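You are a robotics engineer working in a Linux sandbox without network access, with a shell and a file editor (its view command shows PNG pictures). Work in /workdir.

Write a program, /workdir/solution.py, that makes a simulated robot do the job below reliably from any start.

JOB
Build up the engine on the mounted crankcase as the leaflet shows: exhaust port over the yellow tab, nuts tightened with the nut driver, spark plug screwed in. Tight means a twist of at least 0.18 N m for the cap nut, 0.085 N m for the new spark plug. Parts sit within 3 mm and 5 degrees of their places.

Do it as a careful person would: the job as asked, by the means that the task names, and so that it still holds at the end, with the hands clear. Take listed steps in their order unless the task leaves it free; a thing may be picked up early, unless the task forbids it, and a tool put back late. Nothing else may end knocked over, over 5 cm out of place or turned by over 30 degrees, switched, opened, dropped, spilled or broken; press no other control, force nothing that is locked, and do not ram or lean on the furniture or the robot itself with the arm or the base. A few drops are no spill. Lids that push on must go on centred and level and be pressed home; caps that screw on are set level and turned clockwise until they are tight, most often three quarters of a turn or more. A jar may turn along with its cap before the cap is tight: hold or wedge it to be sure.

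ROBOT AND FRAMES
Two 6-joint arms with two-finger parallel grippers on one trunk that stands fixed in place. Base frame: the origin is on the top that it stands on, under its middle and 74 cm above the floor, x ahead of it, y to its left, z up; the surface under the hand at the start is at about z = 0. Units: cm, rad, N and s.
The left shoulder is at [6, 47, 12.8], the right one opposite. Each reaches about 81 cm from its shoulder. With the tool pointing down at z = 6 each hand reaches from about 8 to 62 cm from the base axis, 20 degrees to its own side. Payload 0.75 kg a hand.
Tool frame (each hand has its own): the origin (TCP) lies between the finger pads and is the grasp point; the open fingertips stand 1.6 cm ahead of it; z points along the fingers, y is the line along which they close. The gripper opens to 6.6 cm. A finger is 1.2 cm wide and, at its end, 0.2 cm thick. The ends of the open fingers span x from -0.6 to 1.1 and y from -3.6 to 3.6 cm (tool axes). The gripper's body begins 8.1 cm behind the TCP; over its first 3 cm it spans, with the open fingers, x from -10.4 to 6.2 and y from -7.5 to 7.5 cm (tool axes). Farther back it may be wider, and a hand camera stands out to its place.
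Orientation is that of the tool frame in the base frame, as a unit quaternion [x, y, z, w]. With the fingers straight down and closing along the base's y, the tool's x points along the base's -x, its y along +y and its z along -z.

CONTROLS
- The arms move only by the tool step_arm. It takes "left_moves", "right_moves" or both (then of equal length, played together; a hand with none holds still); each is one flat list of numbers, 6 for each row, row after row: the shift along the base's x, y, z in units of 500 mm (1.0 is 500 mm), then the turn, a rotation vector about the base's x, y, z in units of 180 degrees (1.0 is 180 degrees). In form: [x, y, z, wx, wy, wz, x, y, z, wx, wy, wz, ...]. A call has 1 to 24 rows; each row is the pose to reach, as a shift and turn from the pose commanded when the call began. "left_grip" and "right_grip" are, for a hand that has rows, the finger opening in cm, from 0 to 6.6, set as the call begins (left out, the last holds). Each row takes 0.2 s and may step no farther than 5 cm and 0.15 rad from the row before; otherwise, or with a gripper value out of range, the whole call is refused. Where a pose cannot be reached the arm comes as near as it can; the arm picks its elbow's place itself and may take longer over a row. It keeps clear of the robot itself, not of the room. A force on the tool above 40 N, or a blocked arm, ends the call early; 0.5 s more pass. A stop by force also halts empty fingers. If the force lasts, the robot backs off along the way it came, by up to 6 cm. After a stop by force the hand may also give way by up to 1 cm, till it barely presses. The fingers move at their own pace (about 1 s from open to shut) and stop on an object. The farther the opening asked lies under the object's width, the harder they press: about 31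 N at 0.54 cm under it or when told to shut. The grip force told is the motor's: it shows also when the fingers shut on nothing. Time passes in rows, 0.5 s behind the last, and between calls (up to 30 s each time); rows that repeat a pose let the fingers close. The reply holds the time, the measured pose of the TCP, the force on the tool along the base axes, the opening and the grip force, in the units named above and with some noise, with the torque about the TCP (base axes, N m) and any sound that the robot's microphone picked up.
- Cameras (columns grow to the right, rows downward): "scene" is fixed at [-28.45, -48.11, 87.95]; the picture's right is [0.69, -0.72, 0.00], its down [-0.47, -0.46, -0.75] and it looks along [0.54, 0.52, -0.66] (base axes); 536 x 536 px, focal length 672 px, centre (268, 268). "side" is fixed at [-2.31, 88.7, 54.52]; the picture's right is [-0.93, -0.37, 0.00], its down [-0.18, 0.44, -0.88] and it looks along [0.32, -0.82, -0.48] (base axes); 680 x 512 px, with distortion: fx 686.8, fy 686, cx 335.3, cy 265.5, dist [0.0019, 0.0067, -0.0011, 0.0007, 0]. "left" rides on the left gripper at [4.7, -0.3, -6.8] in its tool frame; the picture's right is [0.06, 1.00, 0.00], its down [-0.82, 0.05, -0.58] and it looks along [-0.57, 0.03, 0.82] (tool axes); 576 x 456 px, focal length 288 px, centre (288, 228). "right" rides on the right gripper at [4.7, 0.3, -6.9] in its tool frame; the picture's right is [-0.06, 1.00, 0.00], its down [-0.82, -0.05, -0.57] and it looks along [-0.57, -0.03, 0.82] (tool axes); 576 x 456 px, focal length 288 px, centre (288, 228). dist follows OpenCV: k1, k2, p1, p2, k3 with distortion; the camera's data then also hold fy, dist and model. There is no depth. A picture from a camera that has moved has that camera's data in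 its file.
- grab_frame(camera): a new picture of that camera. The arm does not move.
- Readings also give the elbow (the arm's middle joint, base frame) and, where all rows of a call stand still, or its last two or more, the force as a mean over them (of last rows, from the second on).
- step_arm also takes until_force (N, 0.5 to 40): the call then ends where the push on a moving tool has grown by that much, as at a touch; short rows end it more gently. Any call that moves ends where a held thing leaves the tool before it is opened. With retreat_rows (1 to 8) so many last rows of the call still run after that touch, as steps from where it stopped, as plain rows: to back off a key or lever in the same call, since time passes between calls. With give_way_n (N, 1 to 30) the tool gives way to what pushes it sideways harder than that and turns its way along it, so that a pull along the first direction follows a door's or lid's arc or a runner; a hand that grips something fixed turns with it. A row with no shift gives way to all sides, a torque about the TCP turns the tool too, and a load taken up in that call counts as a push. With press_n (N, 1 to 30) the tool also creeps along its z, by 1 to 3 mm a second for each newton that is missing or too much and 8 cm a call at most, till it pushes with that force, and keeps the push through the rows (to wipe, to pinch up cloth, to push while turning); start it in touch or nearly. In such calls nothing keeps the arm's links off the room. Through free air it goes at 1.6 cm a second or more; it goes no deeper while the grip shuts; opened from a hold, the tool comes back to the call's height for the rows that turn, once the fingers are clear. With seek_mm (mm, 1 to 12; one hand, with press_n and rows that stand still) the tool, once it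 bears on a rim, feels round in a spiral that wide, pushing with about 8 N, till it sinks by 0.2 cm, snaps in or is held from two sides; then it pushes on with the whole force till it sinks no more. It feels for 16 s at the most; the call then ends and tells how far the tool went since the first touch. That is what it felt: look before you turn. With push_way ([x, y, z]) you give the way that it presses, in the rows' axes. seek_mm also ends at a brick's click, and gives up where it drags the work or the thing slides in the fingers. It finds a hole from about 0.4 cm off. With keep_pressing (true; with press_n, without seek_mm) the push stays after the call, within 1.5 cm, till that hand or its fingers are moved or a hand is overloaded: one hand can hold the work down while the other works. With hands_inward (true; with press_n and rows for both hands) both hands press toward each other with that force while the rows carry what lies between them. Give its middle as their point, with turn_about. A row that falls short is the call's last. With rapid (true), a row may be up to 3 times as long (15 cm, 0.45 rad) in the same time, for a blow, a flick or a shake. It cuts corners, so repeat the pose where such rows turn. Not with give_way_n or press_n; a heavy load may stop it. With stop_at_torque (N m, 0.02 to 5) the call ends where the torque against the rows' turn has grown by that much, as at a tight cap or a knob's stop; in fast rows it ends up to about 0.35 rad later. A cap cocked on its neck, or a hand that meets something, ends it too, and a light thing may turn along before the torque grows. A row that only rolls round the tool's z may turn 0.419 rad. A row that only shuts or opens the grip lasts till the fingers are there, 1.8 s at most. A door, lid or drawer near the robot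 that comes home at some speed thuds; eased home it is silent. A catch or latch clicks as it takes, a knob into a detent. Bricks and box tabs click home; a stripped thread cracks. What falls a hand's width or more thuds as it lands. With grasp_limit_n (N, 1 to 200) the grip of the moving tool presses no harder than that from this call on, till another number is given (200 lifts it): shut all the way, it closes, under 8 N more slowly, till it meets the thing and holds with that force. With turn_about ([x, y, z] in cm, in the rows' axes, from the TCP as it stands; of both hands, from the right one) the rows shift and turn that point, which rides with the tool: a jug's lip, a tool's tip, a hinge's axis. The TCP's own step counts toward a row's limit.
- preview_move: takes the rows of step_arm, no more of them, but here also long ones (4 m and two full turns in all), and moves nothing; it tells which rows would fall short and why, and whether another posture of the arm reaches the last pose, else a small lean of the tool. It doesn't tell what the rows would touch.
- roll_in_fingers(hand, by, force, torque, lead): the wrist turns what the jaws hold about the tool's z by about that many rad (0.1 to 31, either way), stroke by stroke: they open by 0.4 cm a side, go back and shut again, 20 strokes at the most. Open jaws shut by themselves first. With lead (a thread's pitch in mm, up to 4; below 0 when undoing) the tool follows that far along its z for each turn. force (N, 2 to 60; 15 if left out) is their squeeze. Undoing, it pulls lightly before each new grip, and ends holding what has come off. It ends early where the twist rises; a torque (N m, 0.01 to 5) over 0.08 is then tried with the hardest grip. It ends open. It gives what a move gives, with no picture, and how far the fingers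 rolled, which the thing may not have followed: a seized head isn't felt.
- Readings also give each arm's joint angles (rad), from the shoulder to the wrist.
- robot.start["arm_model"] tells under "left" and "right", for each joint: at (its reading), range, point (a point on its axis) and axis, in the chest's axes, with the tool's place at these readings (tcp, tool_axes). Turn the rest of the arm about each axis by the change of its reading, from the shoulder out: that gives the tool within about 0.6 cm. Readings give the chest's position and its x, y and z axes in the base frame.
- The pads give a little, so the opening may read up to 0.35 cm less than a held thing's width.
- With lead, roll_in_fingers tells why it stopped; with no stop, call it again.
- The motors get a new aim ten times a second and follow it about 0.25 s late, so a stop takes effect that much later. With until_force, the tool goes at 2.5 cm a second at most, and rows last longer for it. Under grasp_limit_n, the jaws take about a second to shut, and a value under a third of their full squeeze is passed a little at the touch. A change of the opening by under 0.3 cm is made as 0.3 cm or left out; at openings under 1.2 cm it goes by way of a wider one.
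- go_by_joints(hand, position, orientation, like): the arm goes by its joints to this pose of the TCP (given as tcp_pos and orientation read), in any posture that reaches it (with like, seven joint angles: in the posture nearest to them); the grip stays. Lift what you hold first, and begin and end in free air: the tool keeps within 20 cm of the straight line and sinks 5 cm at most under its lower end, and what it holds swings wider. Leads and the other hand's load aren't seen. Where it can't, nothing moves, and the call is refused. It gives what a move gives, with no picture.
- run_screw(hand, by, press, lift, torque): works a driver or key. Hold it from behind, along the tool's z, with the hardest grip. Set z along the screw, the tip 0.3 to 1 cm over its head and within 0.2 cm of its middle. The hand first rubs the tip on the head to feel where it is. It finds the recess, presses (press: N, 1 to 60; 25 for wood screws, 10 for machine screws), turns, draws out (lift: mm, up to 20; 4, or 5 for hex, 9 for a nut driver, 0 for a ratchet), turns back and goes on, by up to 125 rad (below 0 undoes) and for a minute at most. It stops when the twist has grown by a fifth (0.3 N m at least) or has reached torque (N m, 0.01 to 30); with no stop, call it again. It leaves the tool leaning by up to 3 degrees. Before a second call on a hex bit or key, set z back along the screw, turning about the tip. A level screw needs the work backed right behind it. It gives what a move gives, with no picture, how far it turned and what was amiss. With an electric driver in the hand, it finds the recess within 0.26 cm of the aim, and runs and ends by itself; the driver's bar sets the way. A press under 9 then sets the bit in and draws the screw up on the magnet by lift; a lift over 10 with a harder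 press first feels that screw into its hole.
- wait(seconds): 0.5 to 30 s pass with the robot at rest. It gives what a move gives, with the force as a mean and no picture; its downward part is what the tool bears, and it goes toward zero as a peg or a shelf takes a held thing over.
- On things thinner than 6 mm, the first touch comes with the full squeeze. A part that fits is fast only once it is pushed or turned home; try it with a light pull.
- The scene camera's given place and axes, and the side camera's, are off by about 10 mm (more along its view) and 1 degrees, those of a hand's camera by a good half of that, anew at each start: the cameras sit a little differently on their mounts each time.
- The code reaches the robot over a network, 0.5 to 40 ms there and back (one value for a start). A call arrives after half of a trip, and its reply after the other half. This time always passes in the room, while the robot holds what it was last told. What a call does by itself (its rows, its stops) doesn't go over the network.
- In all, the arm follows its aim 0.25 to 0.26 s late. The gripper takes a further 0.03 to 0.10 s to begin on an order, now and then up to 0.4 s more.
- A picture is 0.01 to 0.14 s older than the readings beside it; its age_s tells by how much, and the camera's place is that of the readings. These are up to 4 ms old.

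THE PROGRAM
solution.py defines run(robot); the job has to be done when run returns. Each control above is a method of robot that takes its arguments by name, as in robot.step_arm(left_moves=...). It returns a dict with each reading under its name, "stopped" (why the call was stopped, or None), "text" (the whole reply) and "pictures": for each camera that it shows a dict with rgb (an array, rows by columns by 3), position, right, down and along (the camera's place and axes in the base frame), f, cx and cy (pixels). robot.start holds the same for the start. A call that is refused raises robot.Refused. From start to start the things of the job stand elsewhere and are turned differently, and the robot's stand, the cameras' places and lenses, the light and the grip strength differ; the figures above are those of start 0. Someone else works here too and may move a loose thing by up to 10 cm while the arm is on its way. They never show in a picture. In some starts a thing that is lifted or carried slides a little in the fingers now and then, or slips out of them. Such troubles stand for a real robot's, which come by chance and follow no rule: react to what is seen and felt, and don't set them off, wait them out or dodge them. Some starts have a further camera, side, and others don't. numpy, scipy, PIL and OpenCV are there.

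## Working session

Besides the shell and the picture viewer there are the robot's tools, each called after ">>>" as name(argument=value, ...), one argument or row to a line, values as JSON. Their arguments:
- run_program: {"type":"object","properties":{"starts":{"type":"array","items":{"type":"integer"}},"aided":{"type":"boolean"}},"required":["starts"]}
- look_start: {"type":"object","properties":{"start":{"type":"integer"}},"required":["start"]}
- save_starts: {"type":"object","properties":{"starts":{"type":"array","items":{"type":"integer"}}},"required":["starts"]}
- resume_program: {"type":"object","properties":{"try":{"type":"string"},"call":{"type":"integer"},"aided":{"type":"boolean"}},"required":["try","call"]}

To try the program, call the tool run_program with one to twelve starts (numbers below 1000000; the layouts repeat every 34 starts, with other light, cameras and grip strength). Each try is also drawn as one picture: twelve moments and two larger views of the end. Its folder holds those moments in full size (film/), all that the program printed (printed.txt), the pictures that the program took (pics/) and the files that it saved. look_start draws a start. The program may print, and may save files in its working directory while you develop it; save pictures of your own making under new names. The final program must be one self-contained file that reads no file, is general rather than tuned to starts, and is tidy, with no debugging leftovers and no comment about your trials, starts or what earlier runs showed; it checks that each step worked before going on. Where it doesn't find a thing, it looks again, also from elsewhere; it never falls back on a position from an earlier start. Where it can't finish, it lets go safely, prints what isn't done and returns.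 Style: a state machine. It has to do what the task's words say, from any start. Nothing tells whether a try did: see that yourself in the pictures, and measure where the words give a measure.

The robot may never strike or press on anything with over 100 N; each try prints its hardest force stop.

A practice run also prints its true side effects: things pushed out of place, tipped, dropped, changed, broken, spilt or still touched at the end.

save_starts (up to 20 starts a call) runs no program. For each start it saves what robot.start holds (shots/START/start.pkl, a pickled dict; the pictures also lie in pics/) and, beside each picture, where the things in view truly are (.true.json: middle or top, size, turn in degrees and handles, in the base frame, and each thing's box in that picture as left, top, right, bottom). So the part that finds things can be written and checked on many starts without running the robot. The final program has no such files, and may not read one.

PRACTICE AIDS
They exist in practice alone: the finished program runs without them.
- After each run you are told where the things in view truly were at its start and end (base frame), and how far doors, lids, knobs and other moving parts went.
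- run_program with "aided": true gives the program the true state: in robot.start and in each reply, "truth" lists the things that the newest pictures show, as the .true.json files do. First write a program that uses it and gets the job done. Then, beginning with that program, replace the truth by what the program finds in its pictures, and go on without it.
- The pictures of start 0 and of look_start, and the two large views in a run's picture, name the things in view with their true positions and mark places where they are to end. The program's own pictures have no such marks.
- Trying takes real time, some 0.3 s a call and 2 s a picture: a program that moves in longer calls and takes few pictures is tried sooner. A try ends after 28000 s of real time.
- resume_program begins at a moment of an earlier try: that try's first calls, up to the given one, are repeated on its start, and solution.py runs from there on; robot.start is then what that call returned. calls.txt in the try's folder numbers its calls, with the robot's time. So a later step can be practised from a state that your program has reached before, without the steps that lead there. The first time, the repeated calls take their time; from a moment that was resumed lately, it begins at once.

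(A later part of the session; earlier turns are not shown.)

```bash
cd /workdir; cat src/a_geometry.py src/b_arm.py
```

```text
"""Builds up the blower engine: gaskets, barrel, head, cap nuts and spark plug.

Lengths are in cm and angles in rad. The arms' readings are off by some degrees, so the program first
calibrates both arms from hand-camera pictures; all planning is then done in that calibrated frame.
"""
import collections
import itertools

import cv2
import numpy as np
from scipy import ndimage
from scipy.sparse import csgraph
from scipy.spatial.transform import Rotation

# ----------------------------------------------------------------------------- geometry

X, Y, Z = np.eye(3)
DEG = np.pi / 180


def vec(*values):
    return np.array(values, float)


def norm(v):
    return np.linalg.norm(v, axis=-1)


def unit(v):
    return v / (norm(v)[..., None] + 1e-12)


def turn(w):
    """Rotation matrix of a rotation vector."""
    return cv2.Rodrigues(np.array(w, float))[0]


def turn_of(R):
    """Rotation vector of a rotation matrix."""
    return Rotation.from_matrix(R).as_rotvec()


def wrap(angle, period=2 * np.pi):
    return (angle + period / 2) % period - period / 2


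def skew(v):
    return np.cross(np.eye(3), v[..., None, :])


class Pose:
    """A rigid transform: position p and axes R (as columns)."""

    def __init__(self, p=(0, 0, 0), R=np.eye(3)):
        self.p, self.R = np.array(p, float), np.array(R, float)

    def __matmul__(self, other):
        return Pose(self(other.p), self.R @ other.R)

    def __call__(self, points):
        return np.asarray(points, float) @ self.R.T + self.p

    def local(self, points):
        return (np.asarray(points, float) - self.p) @ self.R

    def inv(self):
        return Pose(-self.p @ self.R, self.R.T)

    def moved(self, shift, rotation=(0, 0, 0)):
        """Shifted and turned about its own origin, along the parent's axes."""
        return Pose(self.p + shift, turn(rotation) @ self.R)

    def raised(self, height):
        return self.moved(height * Z)

    def to(self, other):
        """The shift and turn that lead to the other pose."""
        return np.r_[other.p - self.p, turn_of(other.R @ self.R.T)]

    @property
    def yaw(self):
        return np.arctan2(self.R[1, 0], self.R[0, 0])

    @property
    def tilt(self):
        return np.arccos(np.clip(self.R[2, 2], -1, 1))


def upright(p, yaw=0.0):
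    return Pose(p, turn(yaw * Z))


def about(centre, angle, rise=0.0):
    """A turn about the upright through a point."""
    return upright(centre + rise * Z, angle) @ Pose(-centre)


def axes_along(direction):
    """Axes whose z lies along a direction and whose y is level."""
    return turn(np.arctan2(direction[1], direction[0]) * Z) @ turn(np.arctan2(norm(direction[:2]), direction[2]) * Y)


def pointing_down(yaw, pitch=0.0, lean=0.0):
    """Tool axes with the fingers down; the camera is on the side opposite to yaw."""
    return turn(yaw * Z) @ turn(pitch * Y) @ turn(lean * X) @ np.diag([-1.0, 1.0, -1.0])


def box_points(low, high, gap=2.0):
    axes = [np.linspace(a, b, 2 + int((b - a) / gap)) for a, b in zip(low, high)]
    points = np.array(list(itertools.product(*axes)))
    return points[np.any((points == low) | (points == high), 1)]


def jacobian(function, x, step=1e-3):
    """How the pose function(x) shifts and turns with each element of x."""
    here = function(x)
    return np.array([here.to(function(x + step * e)) for e in np.eye(len(x))]).T / step


# ----------------------------------------------------------------------------- arms

UPPER_ARM, ELBOW_BEND, FOREARM, HAND = np.hypot(30, 6), np.arctan2(6, 30), 30.0, 19.97
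JOINT_LOW = vec(-2.95, -1.75, 0.42, -2.95, 0.25, -2.92)
JOINT_HIGH = vec(2.95, 1.17, 3.0, 2.95, 2.13, 2.92)
# How far each joint trails its aim as it turns down or up: a constant, and a part for each link that gravity pulls on.
FRICTION_LAG = DEG * np.array([
    [(-0.2, 0, 0, 0), (-0.85, -1.6, -0.75, -0.35), (0.3, 0, -1.25, -0.34), (-0.15, 0, 0, 0), (-0.15, 0, 0, -0.13), (-0.17, 0, 0, 0)],
    [(0.14, 0, 0, 0), (0.35, -0.64, -0.2, -0.05), (0.45, 0, -0.45, -0.11), (0.2, 0, 0, 0), (0.19, 0, 0, -0.24), (0.2, 0, 0, 0)]])
OPEN = 6.6


class Trouble(Exception):
    """A step did not work out."""


class Arm:
    """One arm: its calibrated kinematics and its moves.

    q are joint angles as they are read. The calibration holds the joints' offsets (0:6), the shift and turn of
    the hand camera on its mount (6:12), and the shift and tilt of the arm's base (12:17).
    """

    def __init__(self, robot, side):
        self.robot, self.side = robot, side
        self.sign = -1 if side == "left" else 1
        self.shoulder = vec(6, -47 * self.sign, 12.8)
        self.calibration = np.zeros(17)
        self.bias = np.zeros(3)
        self.friction = FRICTION_LAG.copy()
        self.take_readings(robot.start)
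        self.aim = self.read
        self.mount = self.read.inv() @ camera_pose(robot.start["pictures"][side])

    # kinematics

    def links(self, q):
        """Elbow, wrist and tool pose of the ideal arm."""
        waist, slope = turn(self.sign * q[0] * Z), q[1] + q[2]
        elbow = self.shoulder + UPPER_ARM * waist @ vec(np.sin(q[1] + ELBOW_BEND), 0, np.cos(q[1] + ELBOW_BEND))
        fore = waist @ turn(slope * Y)
        wrist = elbow + FOREARM * fore[:, 2]
        R = fore @ turn(self.sign * q[3] * Z) @ turn(q[4] * Y) @ turn(self.sign * q[5] * Z)
        return elbow, wrist, Pose(wrist + HAND * R[:, 2], R)

    def ideal_pose(self, q):
        return self.links(q)[2]

    def ideal_joints(self, pose):
        wrist = pose.p - HAND * pose.R[:, 2] - self.shoulder
        waist = np.arctan2(wrist[1], wrist[0])
        cosine = np.clip((wrist @ wrist - UPPER_ARM ** 2 - FOREARM ** 2) / (2 * UPPER_ARM * FOREARM), -1, 1)
        bend = np.arccos(cosine)
        slope = np.arctan2(norm(wrist[:2]), wrist[2]) - np.arctan2(FOREARM * np.sin(bend), UPPER_ARM + FOREARM * cosine)
        M = (turn(waist * Z) @ turn((slope + bend) * Y)).T @ pose.R
        return vec(self.sign * waist, slope - ELBOW_BEND, bend + ELBOW_BEND, self.sign * np.arctan2(M[1, 2], M[0, 2]),
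                   np.arccos(np.clip(M[2, 2], -1, 1)), self.sign * np.arctan2(M[2, 1], -M[2, 0]))

    def base_error(self, calibration):
        R = turn(np.r_[calibration[15:17], 0])
        return Pose(self.shoulder + calibration[12:15] - R @ self.shoulder, R)

    def tool_at(self, q, calibration=None):
        c = self.calibration if calibration is None else calibration
        return self.base_error(c) @ self.ideal_pose(q + c[:6])

    def camera_on_tool(self, calibration=None):
        c = self.calibration if calibration is None else calibration
        return self.mount.moved(c[6:9], c[9:12])

    def camera_at(self, q, calibration=None):
        return self.tool_at(q, calibration) @ self.camera_on_tool(calibration)

    def joints_for(self, tool):
        return self.ideal_joints(self.base_error(self.calibration).inv() @ tool) - self.calibration[:6]

    def reaches(self, tool, margin=0.0):
        q = self.joints_for(tool)
        return bool(np.all(q > JOINT_LOW + margin) and np.all(q < JOINT_HIGH - margin))

    def lag_band(self, q):
        """The lags between which friction holds each joint still."""
        hand = turn((q[1] + q[2]) * Y) @ turn(q[3] * Z) @ turn(q[4] * Y)
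        return self.friction @ vec(1, np.sin(q[1] + ELBOW_BEND), np.sin(q[1] + q[2]), hand[0, 2])

    @property
    def tool(self):
        return self.tool_at(self.q)

    # readings

    def take_readings(self, reply):
        """The joint readings give the better orientation, the pose reading the better position."""
        angles = np.array(reply[self.side + "_joint angles"], float)[[0, 1, 3, 4, 5, 6]]
        self.read = Pose(reply[self.side + "_tcp_pos"] + self.bias, self.ideal_pose(angles).R)
        self.q = self.ideal_joints(self.read)
        self.width = reply[self.side + "_width"]
        self.torque = reply[self.side + "_moment"][2]
        self.force = np.array(reply[self.side + "_wrist_force"], float)
        self.reply = reply

    def learn_bias(self, views):
        """Parts the camera's given place on the tool from a constant offset in the pose readings."""
        rates = np.concatenate([np.c_[view.read.R, np.eye(3)] for view in views])
        found = np.linalg.lstsq(rates, np.concatenate([view.given.p - view.read.p for view in views]), rcond=None)[0]
        self.mount = Pose(found[:3], Rotation.from_matrix([view.read.R.T @ view.given.R for view in views]).mean().as_matrix())
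        self.aim, self.bias = self.aim.moved(found[3:] - self.bias), found[3:]
        self.take_readings(self.reply)

    def call(self, control, **arguments):
        """Calls a control that leaves the arm's aim where the arm ends."""
        self.take_readings(getattr(self.robot, control)(**arguments))
        return self.reply

    def look(self):
        return View(self, self.robot.grab_frame(camera=self.side)["pictures"][self.side])

    # moves

    def play(self, aims, grip=None, **options):
        """Plays ideal tool poses as rows. Returns why the arm was stopped, or None."""
        for first in range(0, len(aims), 20):
            chunk = aims[first:first + 20]
            rows = np.array([self.aim.to(aim) for aim in chunk]) / vec(50, 50, 50, np.pi, np.pi, np.pi)
            arguments = {self.side + "_moves": rows.ravel().tolist(), **options}
            if grip is not None and first == 0:
                arguments[self.side + "_grip"] = float(np.clip(grip, 0, OPEN))
            stopped = self.call("step_arm", **arguments)["stopped"]
            self.aim = self.read if stopped else chunk[-1]
            if stopped:
                return stopped
        return None

    def follow(self, path, grip=None, insist=False, wait=0, rest=0, **options):
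        """Runs through joint angles, each joint aimed ahead by the lag that its friction causes."""
        lag = self.ideal_joints(self.aim) - self.q
        beyond = (lag - np.clip(lag, *self.lag_band(self.q))) * insist
        aims, last = [self.aim], self.q
        for q in path:
            low, high = self.lag_band(q) + (np.minimum(beyond, 0), np.maximum(beyond, 0))
            lag, last = np.clip(lag + 10 * (q - last), low, high), q
            aims += steps_between(aims[-1], self.ideal_pose(q + lag), 4.9, 0.44 if options.get("rapid") else 0.147)
        return self.play(aims[:1] * wait + aims[1:] + aims[-1:] * rest, grip, **options)

    def swing(self, tool, grip=None, pace=1.0):
        """Goes to a pose by the joints, through free air."""
        start, goal = self.q, self.joints_for(tool)
        fine = np.linspace(start, goal, 61)
        poses = [self.ideal_pose(q) for q in fine]
        effort = np.r_[0, np.cumsum([max(norm(d[:3]) / 4.2, norm(d[3:]) / 0.135) + 1e-6
                                     for d in (a.to(b) for a, b in zip(poses, poses[1:]))])] / pace
        count = int(np.ceil(effort[-1]))
        marks = np.r_[np.linspace(0, 1, count + 1)[1:-1], 1 - 0.35 / count, 1] * effort[-1]
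        path = [start + (goal - start) * s for s in np.interp(marks, effort, np.linspace(0, 1, 61))]
        if self.follow(path, grip, rest=1):
            raise Trouble("the %s arm was stopped on its way" % self.side)
        lag = self.ideal_joints(self.aim) - self.q
        for j in np.flatnonzero(abs(goal - start) > 3 * DEG):
            way = int(goal[j] > start[j])
            self.friction[way, j, 0] += 0.12 * np.clip(lag[j] - self.lag_band(self.q)[way, j], -0.6 * DEG, 0.6 * DEG)

    def glide(self, tool, step=1.5, via=(), **options):
        """Goes to a pose in straight lines. Returns why the arm was stopped, or None."""
        corners = [self.tool, *via, tool]
        return self.follow([self.joints_for(pose) for start, end in zip(corners, corners[1:])
                            for pose in steps_between(start, end, step, 0.12)], **options)

    def settle(self, tool, point, within=0.1, tries=4):
        """Nudges the joints, the light ones by preference, till a point of the tool is over its place."""
        tip, scale = Pose(point), vec(within, within, 0.2, 1.2 * DEG, 1.2 * DEG, 0.6 * DEG)
        for attempt in range(tries + 1):
            miss = (self.tool @ tip).to(tool @ tip)
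            trace("   miss", miss[:3], miss[3:] / DEG)
            if (norm(miss[:2]) < within * (1 + 0.15 * attempt) and abs(miss[5]) < 1.0 * DEG) or attempt == tries:
                return
            J, wanted = jacobian(lambda q: self.tool_at(q) @ tip, self.q) / scale[:, None], miss * (1, 1, 0, 1, 1, 1) / scale
            for free in ([0, 3, 4, 5], [0, 2, 3, 4, 5], [0, 1, 2, 3, 4, 5]):
                change = np.zeros(6)
                change[free] = np.linalg.lstsq(J[:, free], wanted, rcond=None)[0]
                if norm(J @ change - wanted) < 1.1:
                    break
            self.follow([self.q + np.where(abs(change) > 0.04 * DEG, change, 0)], insist=True, rest=1)

    def lower(self, tool, point, within, via=()):
        """Glides down to a pose, insists if a point of the tool stays too high, and centres that point."""
        for insist in (False, True, True):
            if self.tool(point)[2] - tool(point)[2] > 0.1 and self.glide(tool, 0.55, () if insist else via, insist=insist):
                raise Trouble("the %s hand met something on its way down" % self.side)
        self.settle(tool, point, within)

    def twist(self, tool, centre, angle, step=0.14, sink=0.0, **options):
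        """Turns the hand from a pose, clockwise about the upright through a point; it eases in and out."""
        count = int(np.ceil(abs(angle) / step))
        shares = np.linspace(0, 1, count + 1)[1:]
        if count > 1 and step > 0.15:
            shares = np.r_[0.35 / count, (shares[:-1] + shares[1:]) / 2 - 0.15 / count, 1 - 0.25 / count, 1]
        path = [self.joints_for(about(centre, -share * angle, -share * sink) @ tool) for share in shares]
        return self.follow(path, **options, **({"rapid": True} if step > 0.15 else {}))

    def press(self, force, **options):
        """Creeps down till it pushes with the force."""
        self.play([self.aim] * 2, press_n=force, push_way=[0, 0, -1], **options)
        self.anchor()

    def anchor(self):
        """Makes the arm's aim known again after a stop, or a control that moved it by itself."""
        aim, before = self.ideal_pose(self.q + self.lag_band(self.q).mean(0)), self.tool
        self.call("go_by_joints", hand=self.side, position=(aim.p - self.bias).tolist(),
                  orientation=Rotation.from_matrix(aim.R).as_quat().tolist(), like=list(self.reply[self.side + "_joint angles"]))
        self.aim = aim
        trace("   anchor", before.to(self.tool)[:3], before.to(self.tool)[3:] / DEG)

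    def set_grip(self, width, force=None):
        options = {} if force is None else {"grasp_limit_n": force}
        self.play([self.aim] * (1 if force is None else 5), width, **options)


def steps_between(start, goal, shift, angle):
    """Poses on the straight way to the goal, no farther apart than given."""
    way = start.to(goal)
    count = max(1, int(np.ceil(max(norm(way[:3]) / shift, norm(way[3:]) / angle))))
    return [start.moved(way[:3] * k / count, way[3:] * k / count) for k in range(1, count + 1)]
```

```bash
cd /workdir; cat src/c_view.py src/d_calibrate.py src/e_outline.py
```

```text
# ----------------------------------------------------------------------------- pictures

FOCAL, CENTRE, COLUMNS, ROWS = 288.0, vec(287.5, 227.5), 576, 456
LENS = np.array([[FOCAL, 0, CENTRE[0]], [0, FOCAL, CENTRE[1]], [0, 0, 1]])
PIXELS = np.stack(np.meshgrid(np.arange(COLUMNS), np.arange(ROWS)), -1).astype(np.float32)
TIP_Z = 1.6
TIP = vec(0.35, 0, TIP_Z)


def hand_at(point, yaw, pitch=0.0, lean=0.0):
    """The tool pose that has the middle of the fingertips at a point."""
    R = pointing_down(yaw, pitch, lean)
    return Pose(point - R @ TIP, R)


def pivot(angle):
    """A turn about the line between the fingertips, in the tool's frame."""
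    return Pose(TIP, turn(angle * Y)) @ Pose(-TIP)


def camera_pose(picture):
    u, _, vt = np.linalg.svd(np.array([picture["right"], picture["down"], picture["along"]], float).T)
    return Pose(picture["position"], u @ vt)


def project(camera, points):
    local = camera.local(points)
    return FOCAL * local[..., :2] / np.maximum(local[..., 2:], 0.5) + CENTRE


def sample(image, pixels):
    """The image's values at pixel places (rows by columns by 2)."""
    pixels = np.asarray(pixels, np.float32)
    return cv2.remap(image, pixels[..., 0], pixels[..., 1], cv2.INTER_LINEAR, borderMode=cv2.BORDER_REPLICATE)


def finger_edges(width, side):
    """Start and end of a finger's three outer edges as its camera sees them (tool frame)."""
    inner, outer = side * width / 2, side * (width / 2 + 0.11)
    top, low = vec(0.854, inner, TIP_Z), vec(-0.161, inner, TIP_Z)
    back = vec(0.854, outer, TIP_Z)
    along_back, along_low = vec(0.191, side * 0.467, -1), vec(-0.36, side * 0.1, -1)
    return [(back + 0.15 * along_back, back + 3.0 * along_back),
            (low + 0.2 * (top - low), top + 0.15 * (low - top)),
            (low + 4.5 * along_low, low + 0.2 * along_low)]


class View:
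    """A picture of a hand camera, with the arm's posture when it was taken."""

    def __init__(self, arm, picture):
        self.arm, self.width = arm, arm.width
        self.rgb = np.ascontiguousarray(picture["rgb"], np.uint8)
        self.read, self.given = arm.read.moved(-arm.bias), camera_pose(picture)
        self.place()

    def place(self, margin=5):
        """Takes the camera's pose and the fingers' outline from the arm's calibration."""
        self.q = self.arm.ideal_joints(self.given @ self.arm.mount.inv())
        self.tool, self.camera = self.arm.tool_at(self.q), self.arm.camera_at(self.q)
        hidden = np.zeros((ROWS, COLUMNS), np.uint8)
        for side in (-1, 1):
            (back, far_back), _, (far_low, low) = (project(self.arm.camera_on_tool(), np.array(edge))
                                                   for edge in finger_edges(self.width, side))
            knuckle = far_back + 0.15 * (far_back - back)
            outline = [back - 0.06 * (far_back - back), knuckle, knuckle + (side * 200, -12), knuckle + (side * 900, 200),
                       low + 4 * (far_low - low), low - 0.05 * (far_low - low)]
            cv2.fillPoly(hidden, [np.round(outline).astype(np.int32)], 1)
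        self.free = 1 - cv2.dilate(hidden, np.ones((2 * margin + 1,) * 2, np.uint8))
        self.free[[0, 1, -2, -1]] = self.free[:, [0, 1, -2, -1]] = 0

    def project(self, points):
        return project(self.camera, points)

    def shows(self, pixels):
        column, row = np.moveaxis(np.clip(np.round(pixels), 0, (COLUMNS - 1, ROWS - 1)).astype(int), -1, 0)
        return self.free[row, column] > 0

    def rays(self, pixels):
        return unit(np.concatenate([(pixels - CENTRE) / FOCAL, np.ones_like(pixels[..., :1])], -1) @ self.camera.R.T)

    def weight(self):
        """How well each pixel shows the table: steeply from above is best."""
        steep = np.maximum(-self.rays(PIXELS[4::8, 4::8])[..., 2] - 0.45, 0).astype(np.float32) / 0.55
        return cv2.resize(steep, (COLUMNS, ROWS)) * self.free

    def colours(self, points):
        """The logarithms of the colours at points."""
        return np.log(sample(self.rgb, self.project(points)[None])[0] + 12.0)

    def paint(self, image, points, value):
        """Fills what the hull of some points covers."""
        points = points[self.camera.local(points)[:, 2] > 1]
        if len(points) > 2:
            cv2.fillConvexPoly(image, cv2.convexHull(self.project(points).round().astype(np.int32)), value)


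def find_edges(image, pixels, normals, reach, polarity=0):
    """How far along each normal the best edge lies, and its contrast. Polarity 1 asks for dark to light."""
    steps = np.arange(-reach - 1.5, reach + 1.6, 0.5)
    along = normals[:, ::-1] * (1, -1)
    profile = sum(sample(image, (pixels + k * along)[:, None] + steps[:, None] * normals[:, None]).astype(np.float32)
                  for k in (-1, 0, 1)) / 3
    rise = profile[:, 4:] - profile[:, :-4]
    contrast = np.maximum(polarity * rise.mean(-1), 0) if polarity else np.sqrt((rise ** 2).mean(-1))
    left, middle, right = contrast[:, :-2], contrast[:, 1:-1], contrast[:, 2:]
    steps = steps[3:-3]
    score = np.where((middle >= left) & (middle > right), np.sqrt(middle) * np.exp(-0.5 * (steps / reach) ** 2), 0)
    pick = np.arange(len(pixels)), score.argmax(1)
    bend = np.minimum(left[pick] - 2 * middle[pick] + right[pick], -1e-3)
    return steps[pick[1]] + np.clip(0.25 * (left[pick] - right[pick]) / bend, -0.3, 0.3), middle[pick] * (score[pick] > 0)


def image_normals(camera, points, tangents):
    pixels = project(camera, points)
    along = unit(project(camera, points + 0.05 * tangents) - pixels)
    return pixels, along[:, ::-1] * (1, -1)


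def pixel_gradient(camera, points):
    """How the pixel of each point moves with the point (n by 2 by 3)."""
    local = camera.local(points)
    depth = np.maximum(local[:, 2], 0.5)[:, None]
    return FOCAL / depth[..., None] * (camera.R.T[:2] - (local[:, :2] / depth)[..., None] * camera.R[:, 2])


# ----------------------------------------------------------------------------- calibration

CALIBRATION_SPREAD = np.r_[vec(1, 0.7, 0.7, 3, 3, 3) * DEG, [0.6] * 3, [0.5 * DEG] * 3, [0.12] * 3, [0.25 * DEG] * 2]


def table_mask(rgb):
    red, green, blue = np.moveaxis(cv2.GaussianBlur(rgb, (0, 0), 1).astype(np.float32) + 1, -1, 0)
    return ((green > 1.06 * red) & (green < 1.7 * red) & (green > 1.04 * blue) & (green > 50)).astype(np.uint8)


def feature_tracks(views):
    """Spots seen in several views, each as a list of (view, pixel, whether it lies on the table top)."""
    sift, matcher = cv2.SIFT_create(contrastThreshold=0.008, enable_precise_upscale=True), cv2.BFMatcher()
    pixels, looks, on_table, parent = [], [], [], {}
    for view in views:
        grey = cv2.cvtColor(view.rgb, cv2.COLOR_RGB2GRAY)
        spots, descriptors = sift.detectAndCompute(grey, cv2.erode(view.free, np.ones((9, 9))))
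        room = cv2.distanceTransform(table_mask(view.rgb), cv2.DIST_L2, 3)
        pixels.append(np.array([s.pt for s in spots]))
        looks.append(descriptors)
        on_table.append([room[int(s.pt[1]), int(s.pt[0])] > 1.5 * s.size + 2 for s in spots])

    def root(item):
        while parent.setdefault(item, item) != item:
            item = parent[item]
        return item

    for a, b in itertools.combinations([k for k in range(len(views)) if len(pixels[k]) > 12], 2):
        pairs = np.array([(m.queryIdx, m.trainIdx) for m, rival in matcher.knnMatch(looks[a], looks[b], k=2)
                          if m.distance < 0.75 * rival.distance])
        if len(pairs) >= 12:
            _, agree = cv2.findEssentialMat(pixels[a][pairs[:, 0]], pixels[b][pairs[:, 1]], LENS, cv2.RANSAC, 0.999, 0.8, 300)
            if agree is not None and agree.sum() >= 10:
                for i, j in pairs[agree.ravel() > 0]:
                    parent[root((a, i))] = root((b, j))
    tracks = {}
    for k, i in list(parent):
        tracks.setdefault(root((k, i)), []).append((k, pixels[k][i], on_table[k][i]))
    return [track for track in tracks.values() if len({k for k, _, _ in track}) == len(track)]


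def rough_mount(arm, width, image):
    """The shift of the camera on its mount that puts the open fingers' tips where the picture shows them."""
    grey = cv2.GaussianBlur(image[..., 1], (0, 0), 1)
    dark = cv2.morphologyEx((grey < 0.55 * np.median(grey[:150])).astype(np.uint8), cv2.MORPH_OPEN, np.ones((3, 3)))
    labels, tips = cv2.connectedComponents(dark)[1], []
    for columns in (slice(60, 280), slice(296, 516)):
        half = labels[:, columns]
        rows, cols = np.nonzero(half == 1 + np.bincount(half[300:].ravel(), minlength=2)[1:].argmax())
        if not len(rows):
            raise Trouble("the %s camera does not show the fingers" % arm.side)
        tips.append((columns.start + cols[rows == rows.min()].mean(), rows.min() - 1))
    corners, shift = np.array([(0.854, side * (width / 2 + 0.11), TIP_Z) for side in (-1, 1)]), np.zeros(3)
    for _ in range(4):
        camera = arm.mount.moved(shift)
        shift += np.linalg.lstsq(pixel_gradient(camera, corners).reshape(4, 3), (project(camera, corners) - tips).ravel(),
                                 rcond=None)[0]
    return shift


def fit_mount(arm, outlines):
    """Fits the camera's mount to the fingers' edges in (opening, picture) pairs. Returns its information matrix."""
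    arm.calibration[6:12] = np.r_[rough_mount(arm, *outlines[0]), 0, 0, 0]
    for reach in (8, 6, 4, 3, 2, 2):
        camera, H = arm.camera_on_tool(), np.diag(CALIBRATION_SPREAD[6:12] ** -2)
        g = H @ arm.calibration[6:12]
        for (width, image), side in itertools.product(outlines, (-1, 1)):
            inside = project(camera, vec(0.3, side * (width / 2 + 0.6), -0.4))
            for (start, end), count in zip(finger_edges(width, side), (20, 10, 20)):
                points = np.linspace(start, end, count)
                pixels, normals = image_normals(camera, points, unit(end - start))
                normals *= np.sign(((pixels - inside) * normals).sum(1))[:, None]
                offsets, contrast = find_edges(image, pixels, normals, reach, polarity=1)
                moves = np.einsum("ni,nij->nj", normals, pixel_gradient(camera, points))
                rates = np.c_[-moves, np.cross(moves, points - camera.p)]
                weight = (contrast > 15) * (5 / reach) ** 2 / (1 + (3 * offsets / reach) ** 2)
                H += rates.T * weight @ rates
                g -= rates.T * weight @ offsets
        arm.calibration[6:12] -= np.linalg.solve(H, g)
    return H


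def calibrate(arms, views, finger_views):
    """Bundle adjustment of both arms' calibrations. Returns the spots' places and the median miss in pixels."""
    prior = np.diag(np.tile(CALIBRATION_SPREAD ** -2, 2))
    for k, arm in enumerate(arms):
        own = [view for view in views if view.arm is arm]
        outlines = [(own[-1].width, np.percentile([view.rgb for view in own], 60, 0).astype(np.uint8))]
        outlines += [(view.width, view.rgb) for view in finger_views if view.arm is arm]
        arm.calibration = np.zeros(17)
        arm.learn_bias(own)
        prior[17 * k + 6:17 * k + 12, 17 * k + 6:17 * k + 12] = fit_mount(arm, outlines)
        for view in own:
            view.place()
    spots, flat, seen = [], [], []
    for track in feature_tracks(views):
        across = [np.eye(3) - np.outer(ray, ray) for ray in (views[k].rays(pixel) for k, pixel, _ in track)]
        if np.linalg.eigvalsh(sum(across))[0] > 0.015:
            spot = np.linalg.solve(sum(across), sum(m @ views[k].camera.p for m, (k, _, _) in zip(across, track)))
            if -8 < spot[2] < 30:
                seen += [(k, len(spots), *pixel) for k, pixel, _ in track]
                spots.append(spot)
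                flat.append(all(on_table for _, _, on_table in track))
    if len(spots) < 60:
        raise Trouble("the pictures show too little to calibrate the arms")
    spots, flat, seen = np.array(spots), np.array(flat), np.array(seen)
    view_of, spot_of, pixels = seen[:, 0].astype(int), seen[:, 1].astype(int), seen[:, 2:]
    owner = [arms.index(view.arm) for view in views]
    first = np.array([arm.calibration for arm in arms])
    state = first.copy()
    for step in range(26):
        scale = max(0.6, 20 * 0.7 ** step)
        if step % 6 == 0:
            twists = np.zeros((len(views), 6, 2, 17))
            for twist, view, k in zip(twists, views, owner):
                twist[:, k] = jacobian(lambda c: view.arm.camera_at(view.q, c), state[k])
        miss, by_spot, by_state = np.zeros((len(seen), 2)), np.zeros((len(seen), 2, 3)), np.zeros((len(seen), 2, 34))
        for index, (view, k) in enumerate(zip(views, owner)):
            rows, camera = view_of == index, view.arm.camera_at(view.q, state[k])
            points = spots[spot_of[rows]]
            miss[rows], by_spot[rows] = project(camera, points) - pixels[rows], pixel_gradient(camera, points)
            by_state[rows] = np.concatenate([-by_spot[rows], by_spot[rows] @ skew(points - camera.p)], 2) \
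                @ twists[index].reshape(6, 34)
        weight = 2 * (1 + (norm(miss) / scale) ** 2) ** (-0.5 if step < 14 else -1)
        by_spot, by_state, wmiss = by_spot * weight[:, None, None], by_state * weight[:, None, None], miss * weight[:, None]
        spot_h, spot_g, link = np.tile(np.eye(3) * 1e-3, (len(spots), 1, 1)), np.zeros((len(spots), 3)), np.zeros((len(spots), 34, 3))
        np.add.at(spot_h, spot_of, by_spot.transpose(0, 2, 1) @ by_spot)
        np.add.at(spot_g, spot_of, np.einsum("nij,ni->nj", by_spot, wmiss))
        np.add.at(link, spot_of, by_state.transpose(0, 2, 1) @ by_spot)
        level = flat * (20 / scale) ** 2 / (1 + (4 * spots[:, 2] / scale) ** 2) ** 2
        spot_h[:, 2, 2] += level
        spot_g[:, 2] += level * spots[:, 2]
        spot_h, rates = np.linalg.inv(spot_h), by_state.reshape(-1, 34)
        H = rates.T @ rates + prior - np.einsum("mij,mkj->ik", link @ spot_h, link)
        g = rates.T @ wmiss.ravel() + prior @ (state - first).ravel() - np.einsum("mij,mj->i", link @ spot_h, spot_g)
        change = -np.linalg.solve(H, g)
        state += change.reshape(2, 17)
        spots -= np.einsum("mij,mj->mi", spot_h, spot_g + change @ link)
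    for arm, calibration in zip(arms, state):
        arm.calibration = calibration
    for view in views:
        view.place()
    worst = np.zeros(len(spots))
    np.maximum.at(worst, spot_of, norm(miss))
    return spots[worst < 1.0], float(np.median(norm(miss)))


# ----------------------------------------------------------------------------- shapes and their outlines

Fit = collections.namedtuple("Fit", "pose share count")


def ring(radius, z, corners=24, centre=(0, 0)):
    """A regular polygon whose sides touch a circle; one side faces +y."""
    angles = np.pi / 2 + (np.arange(corners) + 0.5) * 2 * np.pi / corners
    return np.c_[centre + radius / np.cos(np.pi / corners) * np.c_[np.cos(angles), np.sin(angles)], np.full(corners, z)]


def square(half_x, half_y, z, rounding=0.0):
    if not rounding:
        return ring(1, z, 4) * (half_x, half_y, 1)
    points = ring(rounding, z)
    return points + np.sign(points) * (half_x - rounding, half_y - rounding, 0)


def block(low, high):
    """A box as a solid."""
    middle, half = np.add(low, high) / 2, np.subtract(high, low) / 2
    return [middle + square(half[0], half[1], z) for z in (-half[2], half[2])]


def turned(*profile, corners=24, centre=(0, 0)):
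    """The solids between successive (radius, height) pairs."""
    rings = [ring(radius, z, corners, centre) for radius, z in profile]
    return list(zip(rings, rings[1:]))


class Shape:
    """Convex solids, each between a lower and an upper ring of corners, and flat rings drawn on them as marks.

    Mute solids hide what lies behind them, but their own edges are not looked for.
    """

    def __init__(self, solids=(), marks=(), mute=(), gap=0.15):
        edges, self.planes = [], []
        for k, (low, high) in enumerate([*solids, *mute]):
            ahead = np.roll(low, -1, 0), np.roll(high, -1, 0)
            sides = unit(np.cross(ahead[0] - low, high - low))
            caps = [sign * unit(np.cross(rim, after).sum(0)) for sign, rim, after in zip((-1, 1), (low, high), ahead)]
            normals = np.r_[sides, caps]
            self.planes.append((normals, (normals * np.r_[low, low[:1], high[:1]]).sum(1)))
            if k < len(solids):
                edges += zip(low, high, np.roll(sides, 1, 0), sides)
                for rim, after, cap in zip((low, high), ahead, caps):
                    edges += zip(rim, after, sides, itertools.repeat(cap))
        for mark in marks:
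            edges += zip(mark, np.roll(mark, -1, 0), itertools.repeat(Z), itertools.repeat(-Z))
        samples, run = [], 0.0
        for start, end, one, other in edges:
            length = norm(end - start)
            samples += [(start + (end - start) * along / length, unit(end - start), one, other)
                        for along in np.arange((gap / 2 - run) % gap, length, gap)]
            run += length
        self.samples = np.array(samples).reshape(-1, 4, 3)

    def hides(self, points, eye):
        hidden = np.zeros(len(points), bool)
        for normals, offsets in self.planes:
            depth, rate = offsets - 0.02 - points @ normals.T, (eye - points) @ normals.T + 1e-9
            cut = depth / rate
            hidden |= np.where(rate < 0, cut, 0).max(1) < np.where(rate > 0, cut, 1).min(1)
        return hidden

    def outline(self, eye):
        """The points and tangents of the edges that show from an eye (in the shape's own frame)."""
        points, tangents, one, other = self.samples.transpose(1, 0, 2)
        facing = [((eye - points) * normals).sum(1) > 0 for normals in (one, other)]
        shown = np.flatnonzero(np.where((one * other).sum(1) < 0.9, facing[0] | facing[1], facing[0] != facing[1]))
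        shown = shown[~self.hides(points[shown], eye)]
        return points[shown], tangents[shown]


def match_outline(view, shape, pose, reach):
    """The outline's visible points with their normals in the picture, and the edges found along these."""
    points, tangents = shape.outline(pose.local(view.camera.p))
    points = pose(points)
    pixels, normals = image_normals(view.camera, points, tangents @ pose.R.T)
    shown = view.shows(pixels) & view.shows(pixels + min(reach, 3) * normals) & view.shows(pixels - min(reach, 3) * normals)
    if not shown.any():
        return points[:0], normals[:0], np.zeros(0), np.zeros(0)
    return (points[shown], normals[shown], *find_edges(view.rgb, pixels[shown], normals[shown], reach))


def fit_outline(views, shape, pose, spread, reaches=(6, 4, 2.5, 2), axes=np.eye(3)):
    """Moves a thing's pose till its outline lies on the edges in the views.

    spread is how far the pose may be off: shifts along and turns about the given axes. Returns the pose, the share
    of the visible outline that the pictures bear out, and the number of such points.
    """
    frame = np.kron(np.eye(2), axes)
    first, stiffness = pose, frame / np.maximum(spread, 1e-4) ** 2 @ frame.T
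    for reach in reaches:
        rates, offsets, strong = [], [], []
        for view in views:
            points, normals, found, contrast = match_outline(view, shape, pose, reach)
            moves = np.einsum("ni,nij->nj", normals, pixel_gradient(view.camera, points))
            rates.append(np.c_[moves, np.cross(points - pose.p, moves)])
            offsets.append(found)
            strong.append(np.clip((contrast - 4) / 12, 0, 1))
        rates, offsets, strong = map(np.concatenate, (rates, offsets, strong))
        if len(offsets) < 12:
            return Fit(first, 0.0, 0.0)
        change, drift = np.zeros(6), first.to(pose)
        for scale in (reach, reach / 2, reach / 3, reach / 4):
            weight = strong / (1 + ((offsets - rates @ change) / scale) ** 2) ** 2 / max(scale, 1) ** 2
            change = np.linalg.solve(rates.T * weight @ rates + stiffness, rates.T * weight @ offsets - stiffness @ drift)
        pose = pose.moved(change[:3], change[3:])
    borne = strong * (abs(offsets - rates @ change) < 1.2)
    return Fit(pose, float(borne.mean()), float(borne.sum()))
```

```bash
cd /workdir; cat src/f_things.py src/g_find.py src/h_plan.py
```

```text
# ----------------------------------------------------------------------------- the things of the job
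# Each thing's frame has its origin in the middle of its underside and z along its axis.

PLATE_TOP, DECK, PISTON_TOP, STUD_TOP = 0.8, 9.8, 12.5, 17.6
GASKET, BARREL, HEAD_PLATE, HEAD, NUT, PLUG, PLUG_THREAD, DRIVER = 0.15, 5.4, 1.22, 2.62, 1.45, 5.68, 1.09, 13.8
REST_TOP, STAND_FLOOR, STAND_TOP = 1.5, 1.6, 4.0
BARREL_SEAT = DECK + GASKET
HEAD_SEAT = BARREL_SEAT + BARREL + GASKET
NUT_SEAT = HEAD_SEAT + HEAD_PLATE
STUDS = 2.15 * np.array([(-1, -1), (1, 1), (-1, 1), (1, -1)])
# Weights on the logarithms of red, green and blue that bring out a colour.
YELLOW, GREEN, BROWN, TEAL, BRIGHT = vec(1, 1, -2), vec(-1.5, 2, -0.5), vec(2, -1.2, -0.8), vec(-2, 1, 1), vec(0.3, 0.3, 0.3)

Box = collections.namedtuple("Box", "pose low high")
Grip = collections.namedtuple("Grip", "height depths widths slack squeeze play")
Grasp = collections.namedtuple("Grasp", "tool width cost")
# How far a thing may lie off in the fingers: along the pads, across them and upward, then turned about these.
LOOSE_PLAY, SNUG_PLAY = vec(0.3, 0.1, 0.2, 0.02, 0.1, 0.03), vec(0.2, 0.03, 0.03, 0.005, 0.03, 0.01)


def box(half_x, half_y, bottom, top, centre=(0, 0)):
    return Box(Pose((*centre, 0)), (-half_x, -half_y, bottom), (half_x, half_y, top))


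def flange(half, z, bore):
    return [square(half, half, z, 0.6), ring(bore, z)] + [ring(0.435, z, centre=stud) for stud in STUDS]


def lying(radius, roll=0.0):
    """The resting pose of a thing on its side."""
    return Pose(radius * Z, turn(np.pi / 2 * X) @ turn(roll * Z))


def upside_down(height):
    return Pose(height * Z, turn(np.pi * X))


class Thing:
    """Something on the table, and where it is.

    shape is its outline and boxes its bulk; the first box has a flat top if it is a support. turns is how often the
    outline repeats round the axis, rests are the ways it can lie, and tints are (point, colour) marks that tell it
    from its like or tell its sides apart.
    """

    def __init__(self, name, shape, boxes, turns=1, rests=(Pose(),), tints=(), grip=None):
        self.name, self.shape, self.boxes, self.turns = name, shape, boxes, turns
        self.rests, self.tints, self.grip = rests, tints, grip
        self.pose = None
        self.points = np.concatenate([pose(box_points(low, high)) for pose, low, high in boxes])
        self.centre = (self.points.min(0) + self.points.max(0)) / 2 * Z
        self.radius = norm(self.points - self.centre).max()
        self.small = bool(self.radius < 3.5)

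    def bulk(self):
        return [] if self.pose is None else [Box(self.pose @ pose, low, high) for pose, low, high in self.boxes]

    def opening(self, grasp):
        return min(OPEN, grasp.width + self.grip.slack)

    def grasps(self):
        """Tool poses in the thing's frame. The fingers close across its axis, or on a small thing's ends."""
        height, depths, widths = self.grip[:3]
        count = self.turns * len(widths)
        for k, (shallow, depth) in itertools.product(range(count), enumerate(depths)):
            yaw, kind = k * 2 * np.pi / count, k % len(widths)
            for pitch in range(-165, 181, 15):
                yield Grasp(hand_at(height * Z, yaw, pitch * DEG) @ Pose(depth * Z), widths[kind], 0.4 * shallow + 0.3 * kind)
            if self.centre[2] < 1 and self.small:
                for lean in (-np.pi / 2, np.pi / 2):
                    yield Grasp(hand_at(self.centre, yaw, 0, lean) @ Pose(depth * Z), 2 * self.centre[2], 1 + 0.4 * shallow)


def make_crankcase():
    """Its yellow tab is on the -x side."""
    body = [box(3.5, 2.4, 0, 8.2), box(4, 1.8, 2.2, 8.2), box(3, 3, 6, DECK), box(0.8, 1.5, 7.9, 9.1, (-3.8, 0)),
            box(1.6, 1.8, 2.8, 8, (0, -4.2)), box(2.6, 0.7, 3.5, 7.3, (0, -5.3)), box(0.9, 8.1, 4.5, 6.3),
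            box(4.1, 1.7, 2.9, 7.9, (0, 4.6)), box(3.1, 1.7, 1.3, 9.5, (0, 4.6))]
    shape = Shape([rod for stud in STUDS for rod in turned((0.345, DECK), (0.335, STUD_TOP), centre=stud)],
                  [square(3, 3, DECK, 0.6), ring(2.0, PISTON_TOP), square(5.75, 7, PLATE_TOP)],
                  [block(pose(low) + 0.2, pose(high) - 0.2) for pose, low, high in body]
                  + turned((1.95, DECK), (1.95, PISTON_TOP)), 0.28)
    boxes = [box(5.75, 7, 0, PLATE_TOP), *body, box(2, 2, DECK, PISTON_TOP), *(box(0.35, 0.35, DECK, STUD_TOP, at) for at in STUDS),
             *(box(0.55, 0.55, 0, 1.25, at) for at in itertools.product((-4.8, 4.8), (-6, 6)))]
    return Thing("crankcase", shape, boxes, 2, tints=[((-4.1, y, 9.05), YELLOW / 2) for y in (-1, 1)])


def make_board(name, half_x, half_y, top):
    return Thing(name, Shape([block((-half_x, -half_y, 0), (half_x, half_y, top))], gap=0.35), [box(half_x, half_y, 0, top)],
                 4 if half_x == half_y else 2, tints=[((0, half_y - 0.6, top), BROWN)])


def make_leaflet():
    """A card that rises from the -y edge of its foot and leans back toward +y."""
    slope = Pose((0, -9.65, 0), turn(-33 * DEG * X))
    return Thing("leaflet", Shape(marks=[square(21, 9.65, 0.15)], gap=0.6), [Box(slope, (-21, 0, 0), (21, 11, 32))], 2,
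                 tints=[((x, y, 0), sign * BRIGHT / 2) for x in (-19, 0, 19) for y, sign in ((-9, 1), (-11, -1))])


def make_gasket(name, bore, colour):
    tints = [((x, y, GASKET), colour / 4) for x, y in 2.55 * np.array([(1, 0), (0, 1), (-1, 0), (0, -1)])]
    return Thing(name, Shape(marks=flange(2.95, GASKET, bore), gap=0.2), [box(2.95, 2.95, 0, GASKET)], 4, tints=tints,
                 grip=Grip(GASKET / 2, (0.52,), (5.9,), 0.7, 14, LOOSE_PLAY))


def make_barrel():
    """Its exhaust port is on the -x side."""
    shape = Shape(marks=flange(3.0, BARREL, 2.04), mute=[block((-2.85, -2.85, 0), (2.85, 2.85, BARREL))], gap=0.2)
    return Thing("barrel", shape, [box(3, 3, 0, BARREL), box(0.6, 1.4, 0.5, 3, (-3.6, 0))], 4,
                 tints=[((-3.75, y, 2.6), BROWN / 2) for y in (-0.6, 0.6)], grip=Grip(4.1, (0.8,), (6.0,), 0.6, 200, LOOSE_PLAY))


def make_head():
    fins = []
    for k, y in itertools.product(range(4), (-0.72, 0, 0.72)):
        low, high = block((1.0, y - 0.07, HEAD_PLATE - 0.1), (2.95, y + 0.07, HEAD - 0.05))
        high[high[:, 0] > 2, 2] -= 0.35
        fins.append([upright((0, 0, 0), k * np.pi / 2)(rim) for rim in (low, high)])
    shape = Shape([(square(3, 3, 0, 0.62), square(3, 3, HEAD_PLATE, 0.62))] + turned((1.3, HEAD_PLATE - 0.1), (1.3, HEAD)),
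                  [ring(0.74, HEAD)] + flange(3, HEAD_PLATE, 1)[2:], fins, 0.2)
    boxes = [box(3, 3, 0, HEAD_PLATE), box(3, 0.8, 0, HEAD - 0.1), box(0.8, 3, 0, HEAD - 0.1), box(0.95, 0.95, 0, HEAD)]
    return Thing("head", shape, boxes, 4, grip=Grip(1.1, (0.5,), (6.0,), 0.6, 200, LOOSE_PLAY))


def make_nut(number):
    shape = Shape(turned((0.645, 0), (0.645, 1.15), corners=6) + turned((0.53, 1.15), (0.4, 1.42)), [ring(0.38, 0, 6)], gap=0.08)
    return Thing("cap nut %d" % number, shape, [box(0.7, 0.65, 0, NUT)], 6, (Pose(), lying(0.65), upside_down(NUT)),
                 grip=Grip(0.7, (0.3, 0.15, 0.0), (1.3, 1.5), 0.9, 200, SNUG_PLAY))


def make_plug():
    shape = Shape(turned((0.65, 0), (0.65, PLUG_THREAD)) + turned((0.93, PLUG_THREAD), (0.93, 1.3))
                  + turned((0.95, 1.3), (0.95, 2.38), corners=6) + turned((0.64, 2.38), (0.55, 4.9))
                  + turned((0.27, 4.9), (0.27, PLUG)), gap=0.12)
    return Thing("spark plug", shape, [box(0.65, 0.65, 0, PLUG), box(1, 0.95, PLUG_THREAD, 2.38)], 6, (lying(0.95),),
                 [((0, 0, 3.5), BRIGHT), ((0, 0, 0.6), -BRIGHT)], Grip(1.9, (0.45, 0.25), (1.9, 2.2), 1.4, 200, SNUG_PLAY * 2))


def make_driver():
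    shape = Shape(turned((0.95, 0), (0.95, 2.4), (0.39, 2.85), (0.39, 6))
                  + turned((0.7, 6), (1.29, 6.7), (1.29, 13.3), (1.04, DRIVER), corners=6), gap=0.2)
    return Thing("nut driver", shape, [box(0.9, 0.9, 0, 6), box(1.4, 1.3, 6, DRIVER)], 6,
                 tints=[((0, 0, z), TEAL / 2) for z in (8, 12)], grip=Grip(8.0, (1.0,), (2.58,), 2.2, 200, LOOSE_PLAY))


# ----------------------------------------------------------------------------- finding things

TABLE = vec(-8, -62), vec(72, 56)


class Chart:
    """A part of the table from above, as the views show it at a height."""

    def __init__(self, views, low, high, cell):
        self.views, self.low, self.cell, self.known = views, np.array(low, float), cell, {}
        self.size = tuple(int(n) for n in (high - self.low) / cell)

    def around(self, point, radius):
        return Chart(self.views, point[:2] - radius, point[:2] + radius, self.cell)

    def place(self, column, row):
        return self.low + self.cell * vec(column, row)

    def warp(self, view, image, z):
        plane = np.array([[self.cell, 0, self.low[0]], [0, self.cell, self.low[1]], [0, 0, z]]) - np.outer(view.camera.p, Z)
        return cv2.warpPerspective(image, LENS @ view.camera.R.T @ plane, self.size, flags=cv2.WARP_INVERSE_MAP | cv2.INTER_LINEAR)

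    def edges(self, z):
        """The edges on which the views agree, each as the cosine and sine of twice its normal's angle."""
        if z not in self.known:
            total, weights = np.zeros((2, *self.size[::-1]), np.float32), 0.25
            for view in self.views:
                weight = self.warp(view, view.weight(), z)
                if weight.any():
                    image = self.warp(view, np.sqrt(view.rgb, dtype=np.float32), z)
                    gx, gy = cv2.Sobel(image, -1, 1, 0), cv2.Sobel(image, -1, 0, 1)
                    xx, yy, xy = (cv2.transform(a * b, np.ones((1, 3))) for a, b in ((gx, gx), (gy, gy), (gx, gy)))
                    total += np.array([xx - yy, 2 * xy]) * (weight / (xx + yy + 30))
                    weights = weights + weight
            self.known[z] = total / weights
        return self.known[z]

    def search(self, shape, rest, period, count=6):
        """The poses that best explain the edges, for a shape that rests as given but is shifted and turned."""
        points, tangents = shape.outline(rest.local(300 * Z))
        level = abs(tangents @ rest.R[2]) < 0.35
        points, tangents = rest(points[level]), tangents[level] @ rest.R.T
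        radius = norm(points[:, :2]).max()
        coarse = max(1, int(radius ** 0.7 / 11 / self.cell + 0.5))
        cell, half = self.cell * coarse, int(radius / self.cell / coarse) + 2
        levels = np.round(points[:, 2] / cell / 3) * cell * 3
        layers = [(levels == z, [cv2.blur(layer, (coarse + 1 | 1,) * 2)[::coarse, ::coarse] for layer in self.edges(round(z, 2))])
                  for z in np.unique(levels) if (levels == z).mean() > 0.04]
        yaws = np.linspace(0, period, int(period * radius / cell / 1.8) + 2)[:-1]
        best, best_yaw = -1, 0
        for yaw in yaws:
            spots = np.round((points @ turn(yaw * Z).T)[:, 1::-1] / cell).astype(int) + half
            angles, score = 2 * (np.arctan2(tangents[:, 1], tangents[:, 0]) + yaw), 0
            for chosen, layer in layers:
                for image, part in zip(layer, (-np.cos(angles), -np.sin(angles))):
                    kernel = np.zeros((2 * half + 1,) * 2, np.float32)
                    np.add.at(kernel, tuple(spots[chosen].T), part[chosen] / len(points))
                    score = score + cv2.filter2D(image, -1, kernel, borderType=cv2.BORDER_CONSTANT)
            best, best_yaw = np.maximum(best, score), np.where(score > best, yaw, best_yaw)
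        return [(best[row, column], upright(np.r_[self.place(column * coarse, row * coarse), 0], best_yaw[row, column]) @ rest)
                for row, column in peaks(best, 0.4 * radius / cell, count)]


def smooth(image, sigma):
    return cv2.GaussianBlur(image, (0, 0), sigma)


def peaks(score, apart, count):
    """Rows and columns of the highest local maxima."""
    rows, columns = np.nonzero((score == ndimage.maximum_filter(score, 2 * int(apart) + 3)) & (score > 0))
    order = np.argsort(-score[rows, columns])[:count]
    return list(zip(rows[order], columns[order]))


# ----------------------------------------------------------------------------- keeping clear

HAND_BODY = np.concatenate([box_points((-2.6, -7.5, -10.2), (2.6, 7.5, -8.1)), box_points((3, -1.2, -9), (6.3, 1.2, -6.9)),
                            box_points((-10.4, -2.5, -14), (-3.5, 2.5, -10.3), 2.6),
                            box_points((-3.5, -3.3, -22), (3.5, 3.3, -10), 4)])
FINGER_SECTIONS = [(0, 0.85, 0.11), (0.5, 0.95, 0.35), (1.1, 1.06, 0.62), (2, 1.24, 1.05), (3, 1.45, 1.5),
                   (4.2, 2.0, 2.1), (5.6, 2.6, 3.0), (7.5, 1.8, 3.0)]
JOINT_LEVERS = vec(50, 50, 38, 20, 20, 12)
ROBOT_BOXES = [(Pose(), (-5, -5, 0), (5, 5, 4.8)), (Pose(), (-4, -3.6, 0), (3.6, 3.6, 11)),
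               (Pose((0, 0, 8), turn(-0.38 * Y)), (-2.4, -2.2, 0), (2.4, 2.2, 70))] \
    + [box for y in (-47, 47) for box in ((Pose((6, y, 0)), (-10.5, -10.5, 0), (10.5, 10.5, 1.5)),
                                          (Pose((6, y, 0)), (-6.5, -6.5, 0), (6.5, 6.5, 16)))]


def finger_points(width):
    return np.array([(x, side * (width / 2 + y), TIP_Z - back) for back, top, thick in FINGER_SECTIONS
                     for x in np.linspace(-0.16 - 0.36 * min(back, 6), top, 3) for y in (0.1 * back, thick) for side in (-1, 1)])


class Room:
    """The obstacles at one moment, as boxes."""

    def __init__(self, boxes):
        self.R = np.array([pose.R for pose, _, _ in boxes])
        self.centre = np.array([pose(np.add(low, high) / 2) for pose, low, high in boxes])
        self.half = np.array([np.subtract(high, low) / 2 for _, low, high in boxes])

    def distance(self, points):
        """From each point to the nearest box; below zero inside."""
        beyond = abs((points - self.centre[:, None]) @ self.R) - self.half[:, None]
        return (norm(np.maximum(beyond, 0)) + np.minimum(beyond.max(-1), 0)).min(0)

    def gaps(self, arm, tool, width):
        """How clear the fingers are, and how clear the hand's body and the forearm."""
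        elbow, wrist, _ = arm.links(arm.joints_for(tool))
        body = tool(HAND_BODY)
        return (self.distance(tool(finger_points(width))).min(),
                min(self.distance(body).min(), body[:, 2].min(), self.distance(np.linspace(wrist, elbow, 8)[:6]).min() - 4))

    def clearance(self, arm, tool, width, load=None):
        points = tool(finger_points(width) if load is None else np.r_[finger_points(width), load])
        return min(self.gaps(arm, tool, width)[1], self.distance(points).min(), points[:, 2].min())


def strain(arm, tool):
    """Zero in an easy posture, growing toward the joints' limits, and infinite beyond them."""
    q = arm.joints_for(tool)
    room = np.minimum(q - JOINT_LOW, JOINT_HIGH - q)
    return np.inf if room.min() < 0 else float((np.maximum(1 - room / 0.35, 0) ** 2).sum())


def over(arm, tool, height):
    """The pose above that of an empty hand, pitched as far as the arm needs to get there."""
    poses = (tool.raised(height) @ pivot(way * pitch * DEG) for pitch in range(0, 49, 4) for way in (-1, 1))
    return next((pose for pose in poses if height == 0 or arm.reaches(pose, 0.07)), tool.raised(height))


def shaft(arm, tool, start, end, gap=0.55):
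    """The poses of an empty hand on its way from one height above a pose to another."""
    return [over(arm, tool, height) for height in np.linspace(start, end, 2 + int(abs(end - start) / gap))[1:]]


def arm_boxes(arm):
    """An arm as an obstacle for the other one."""
    elbow, wrist, _ = arm.links(arm.q)
    boxes = [(arm.tool, (-3, -7.5, -10.5), (6.5, 7.5, -6.5)), (arm.tool, (-10.5, -3.5, -23), (3.5, 3.5, -10)),
             (arm.tool, (-2.5, -5.5, -7), (2.5, 5.5, TIP_Z))]
    for start, end in ((arm.shoulder, elbow), (elbow, wrist)):
        boxes.append((Pose(start, axes_along(end - start)), (-4.5, -4.5, -4), (4.5, 4.5, norm(end - start) + 3)))
    return boxes


def route(arm, room, goal, width, load=None, margin=2.5):
    """Joint angles to pass through on a clear way to the goal: a lazily checked road map with random stops."""
    ends, chance = [arm.tool, goal], np.random.default_rng(0)
    tight = [min(margin, 0.8 * room.clearance(arm, end, width, load) - 0.05) for end in ends]

    def clear(q):
        tool = arm.tool_at(q)
        need = min([margin] + [gap + 0.2 * norm(end.to(tool) * (1, 1, 1, 8, 8, 8)) for gap, end in zip(tight, ends)])
        return room.clearance(arm, tool, width, load) >= need

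    def passable(a, b):
        count = 2 + int(abs(b - a) @ JOINT_LEVERS / 2.5)
        return all(clear(a + (b - a) * k / count) for k in chance.permutation(np.arange(1, count)))

    nodes, known = [arm.q, arm.joints_for(goal)], {}
    fresh = [arm.joints_for(end.moved(far * way)) for end in ends for way in (Z, -end.R[:, 2]) for far in (3, 6, 10, 15, 21)]
    for _ in range(6):
        nodes += [q for q in fresh if np.all(q > JOINT_LOW) and np.all(q < JOINT_HIGH) and clear(q)]
        lengths = norm((np.array(nodes)[:, None] - nodes) * JOINT_LEVERS) + 6
        for _ in range(150):
            for pair, good in known.items():
                if not good:
                    lengths[pair] = lengths[pair[::-1]] = 0
            before = csgraph.dijkstra(lengths, indices=1, return_predecessors=True)[1]
            if before[0] < 0:
                break
            way = [0]
            while way[-1] != 1:
                way.append(before[way[-1]])
            for pair in zip(way, way[1:]):
                if pair not in known:
                    known[pair] = passable(nodes[pair[0]], nodes[pair[1]])
                if not known[pair]:
                    break
            else:
                return [nodes[k] for k in way[1:]]
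        fresh = [nodes[0] + chance.uniform(-0.2, 1.2, 6) * (nodes[1] - nodes[0])
                 + chance.normal((0, -0.25, -0.1, 0, 0, 0), (0.2, 0.25, 0.3, 0.3, 0.3, 0.3)) for _ in range(25)]
    raise Trouble("the %s arm has no clear way" % arm.side)
```

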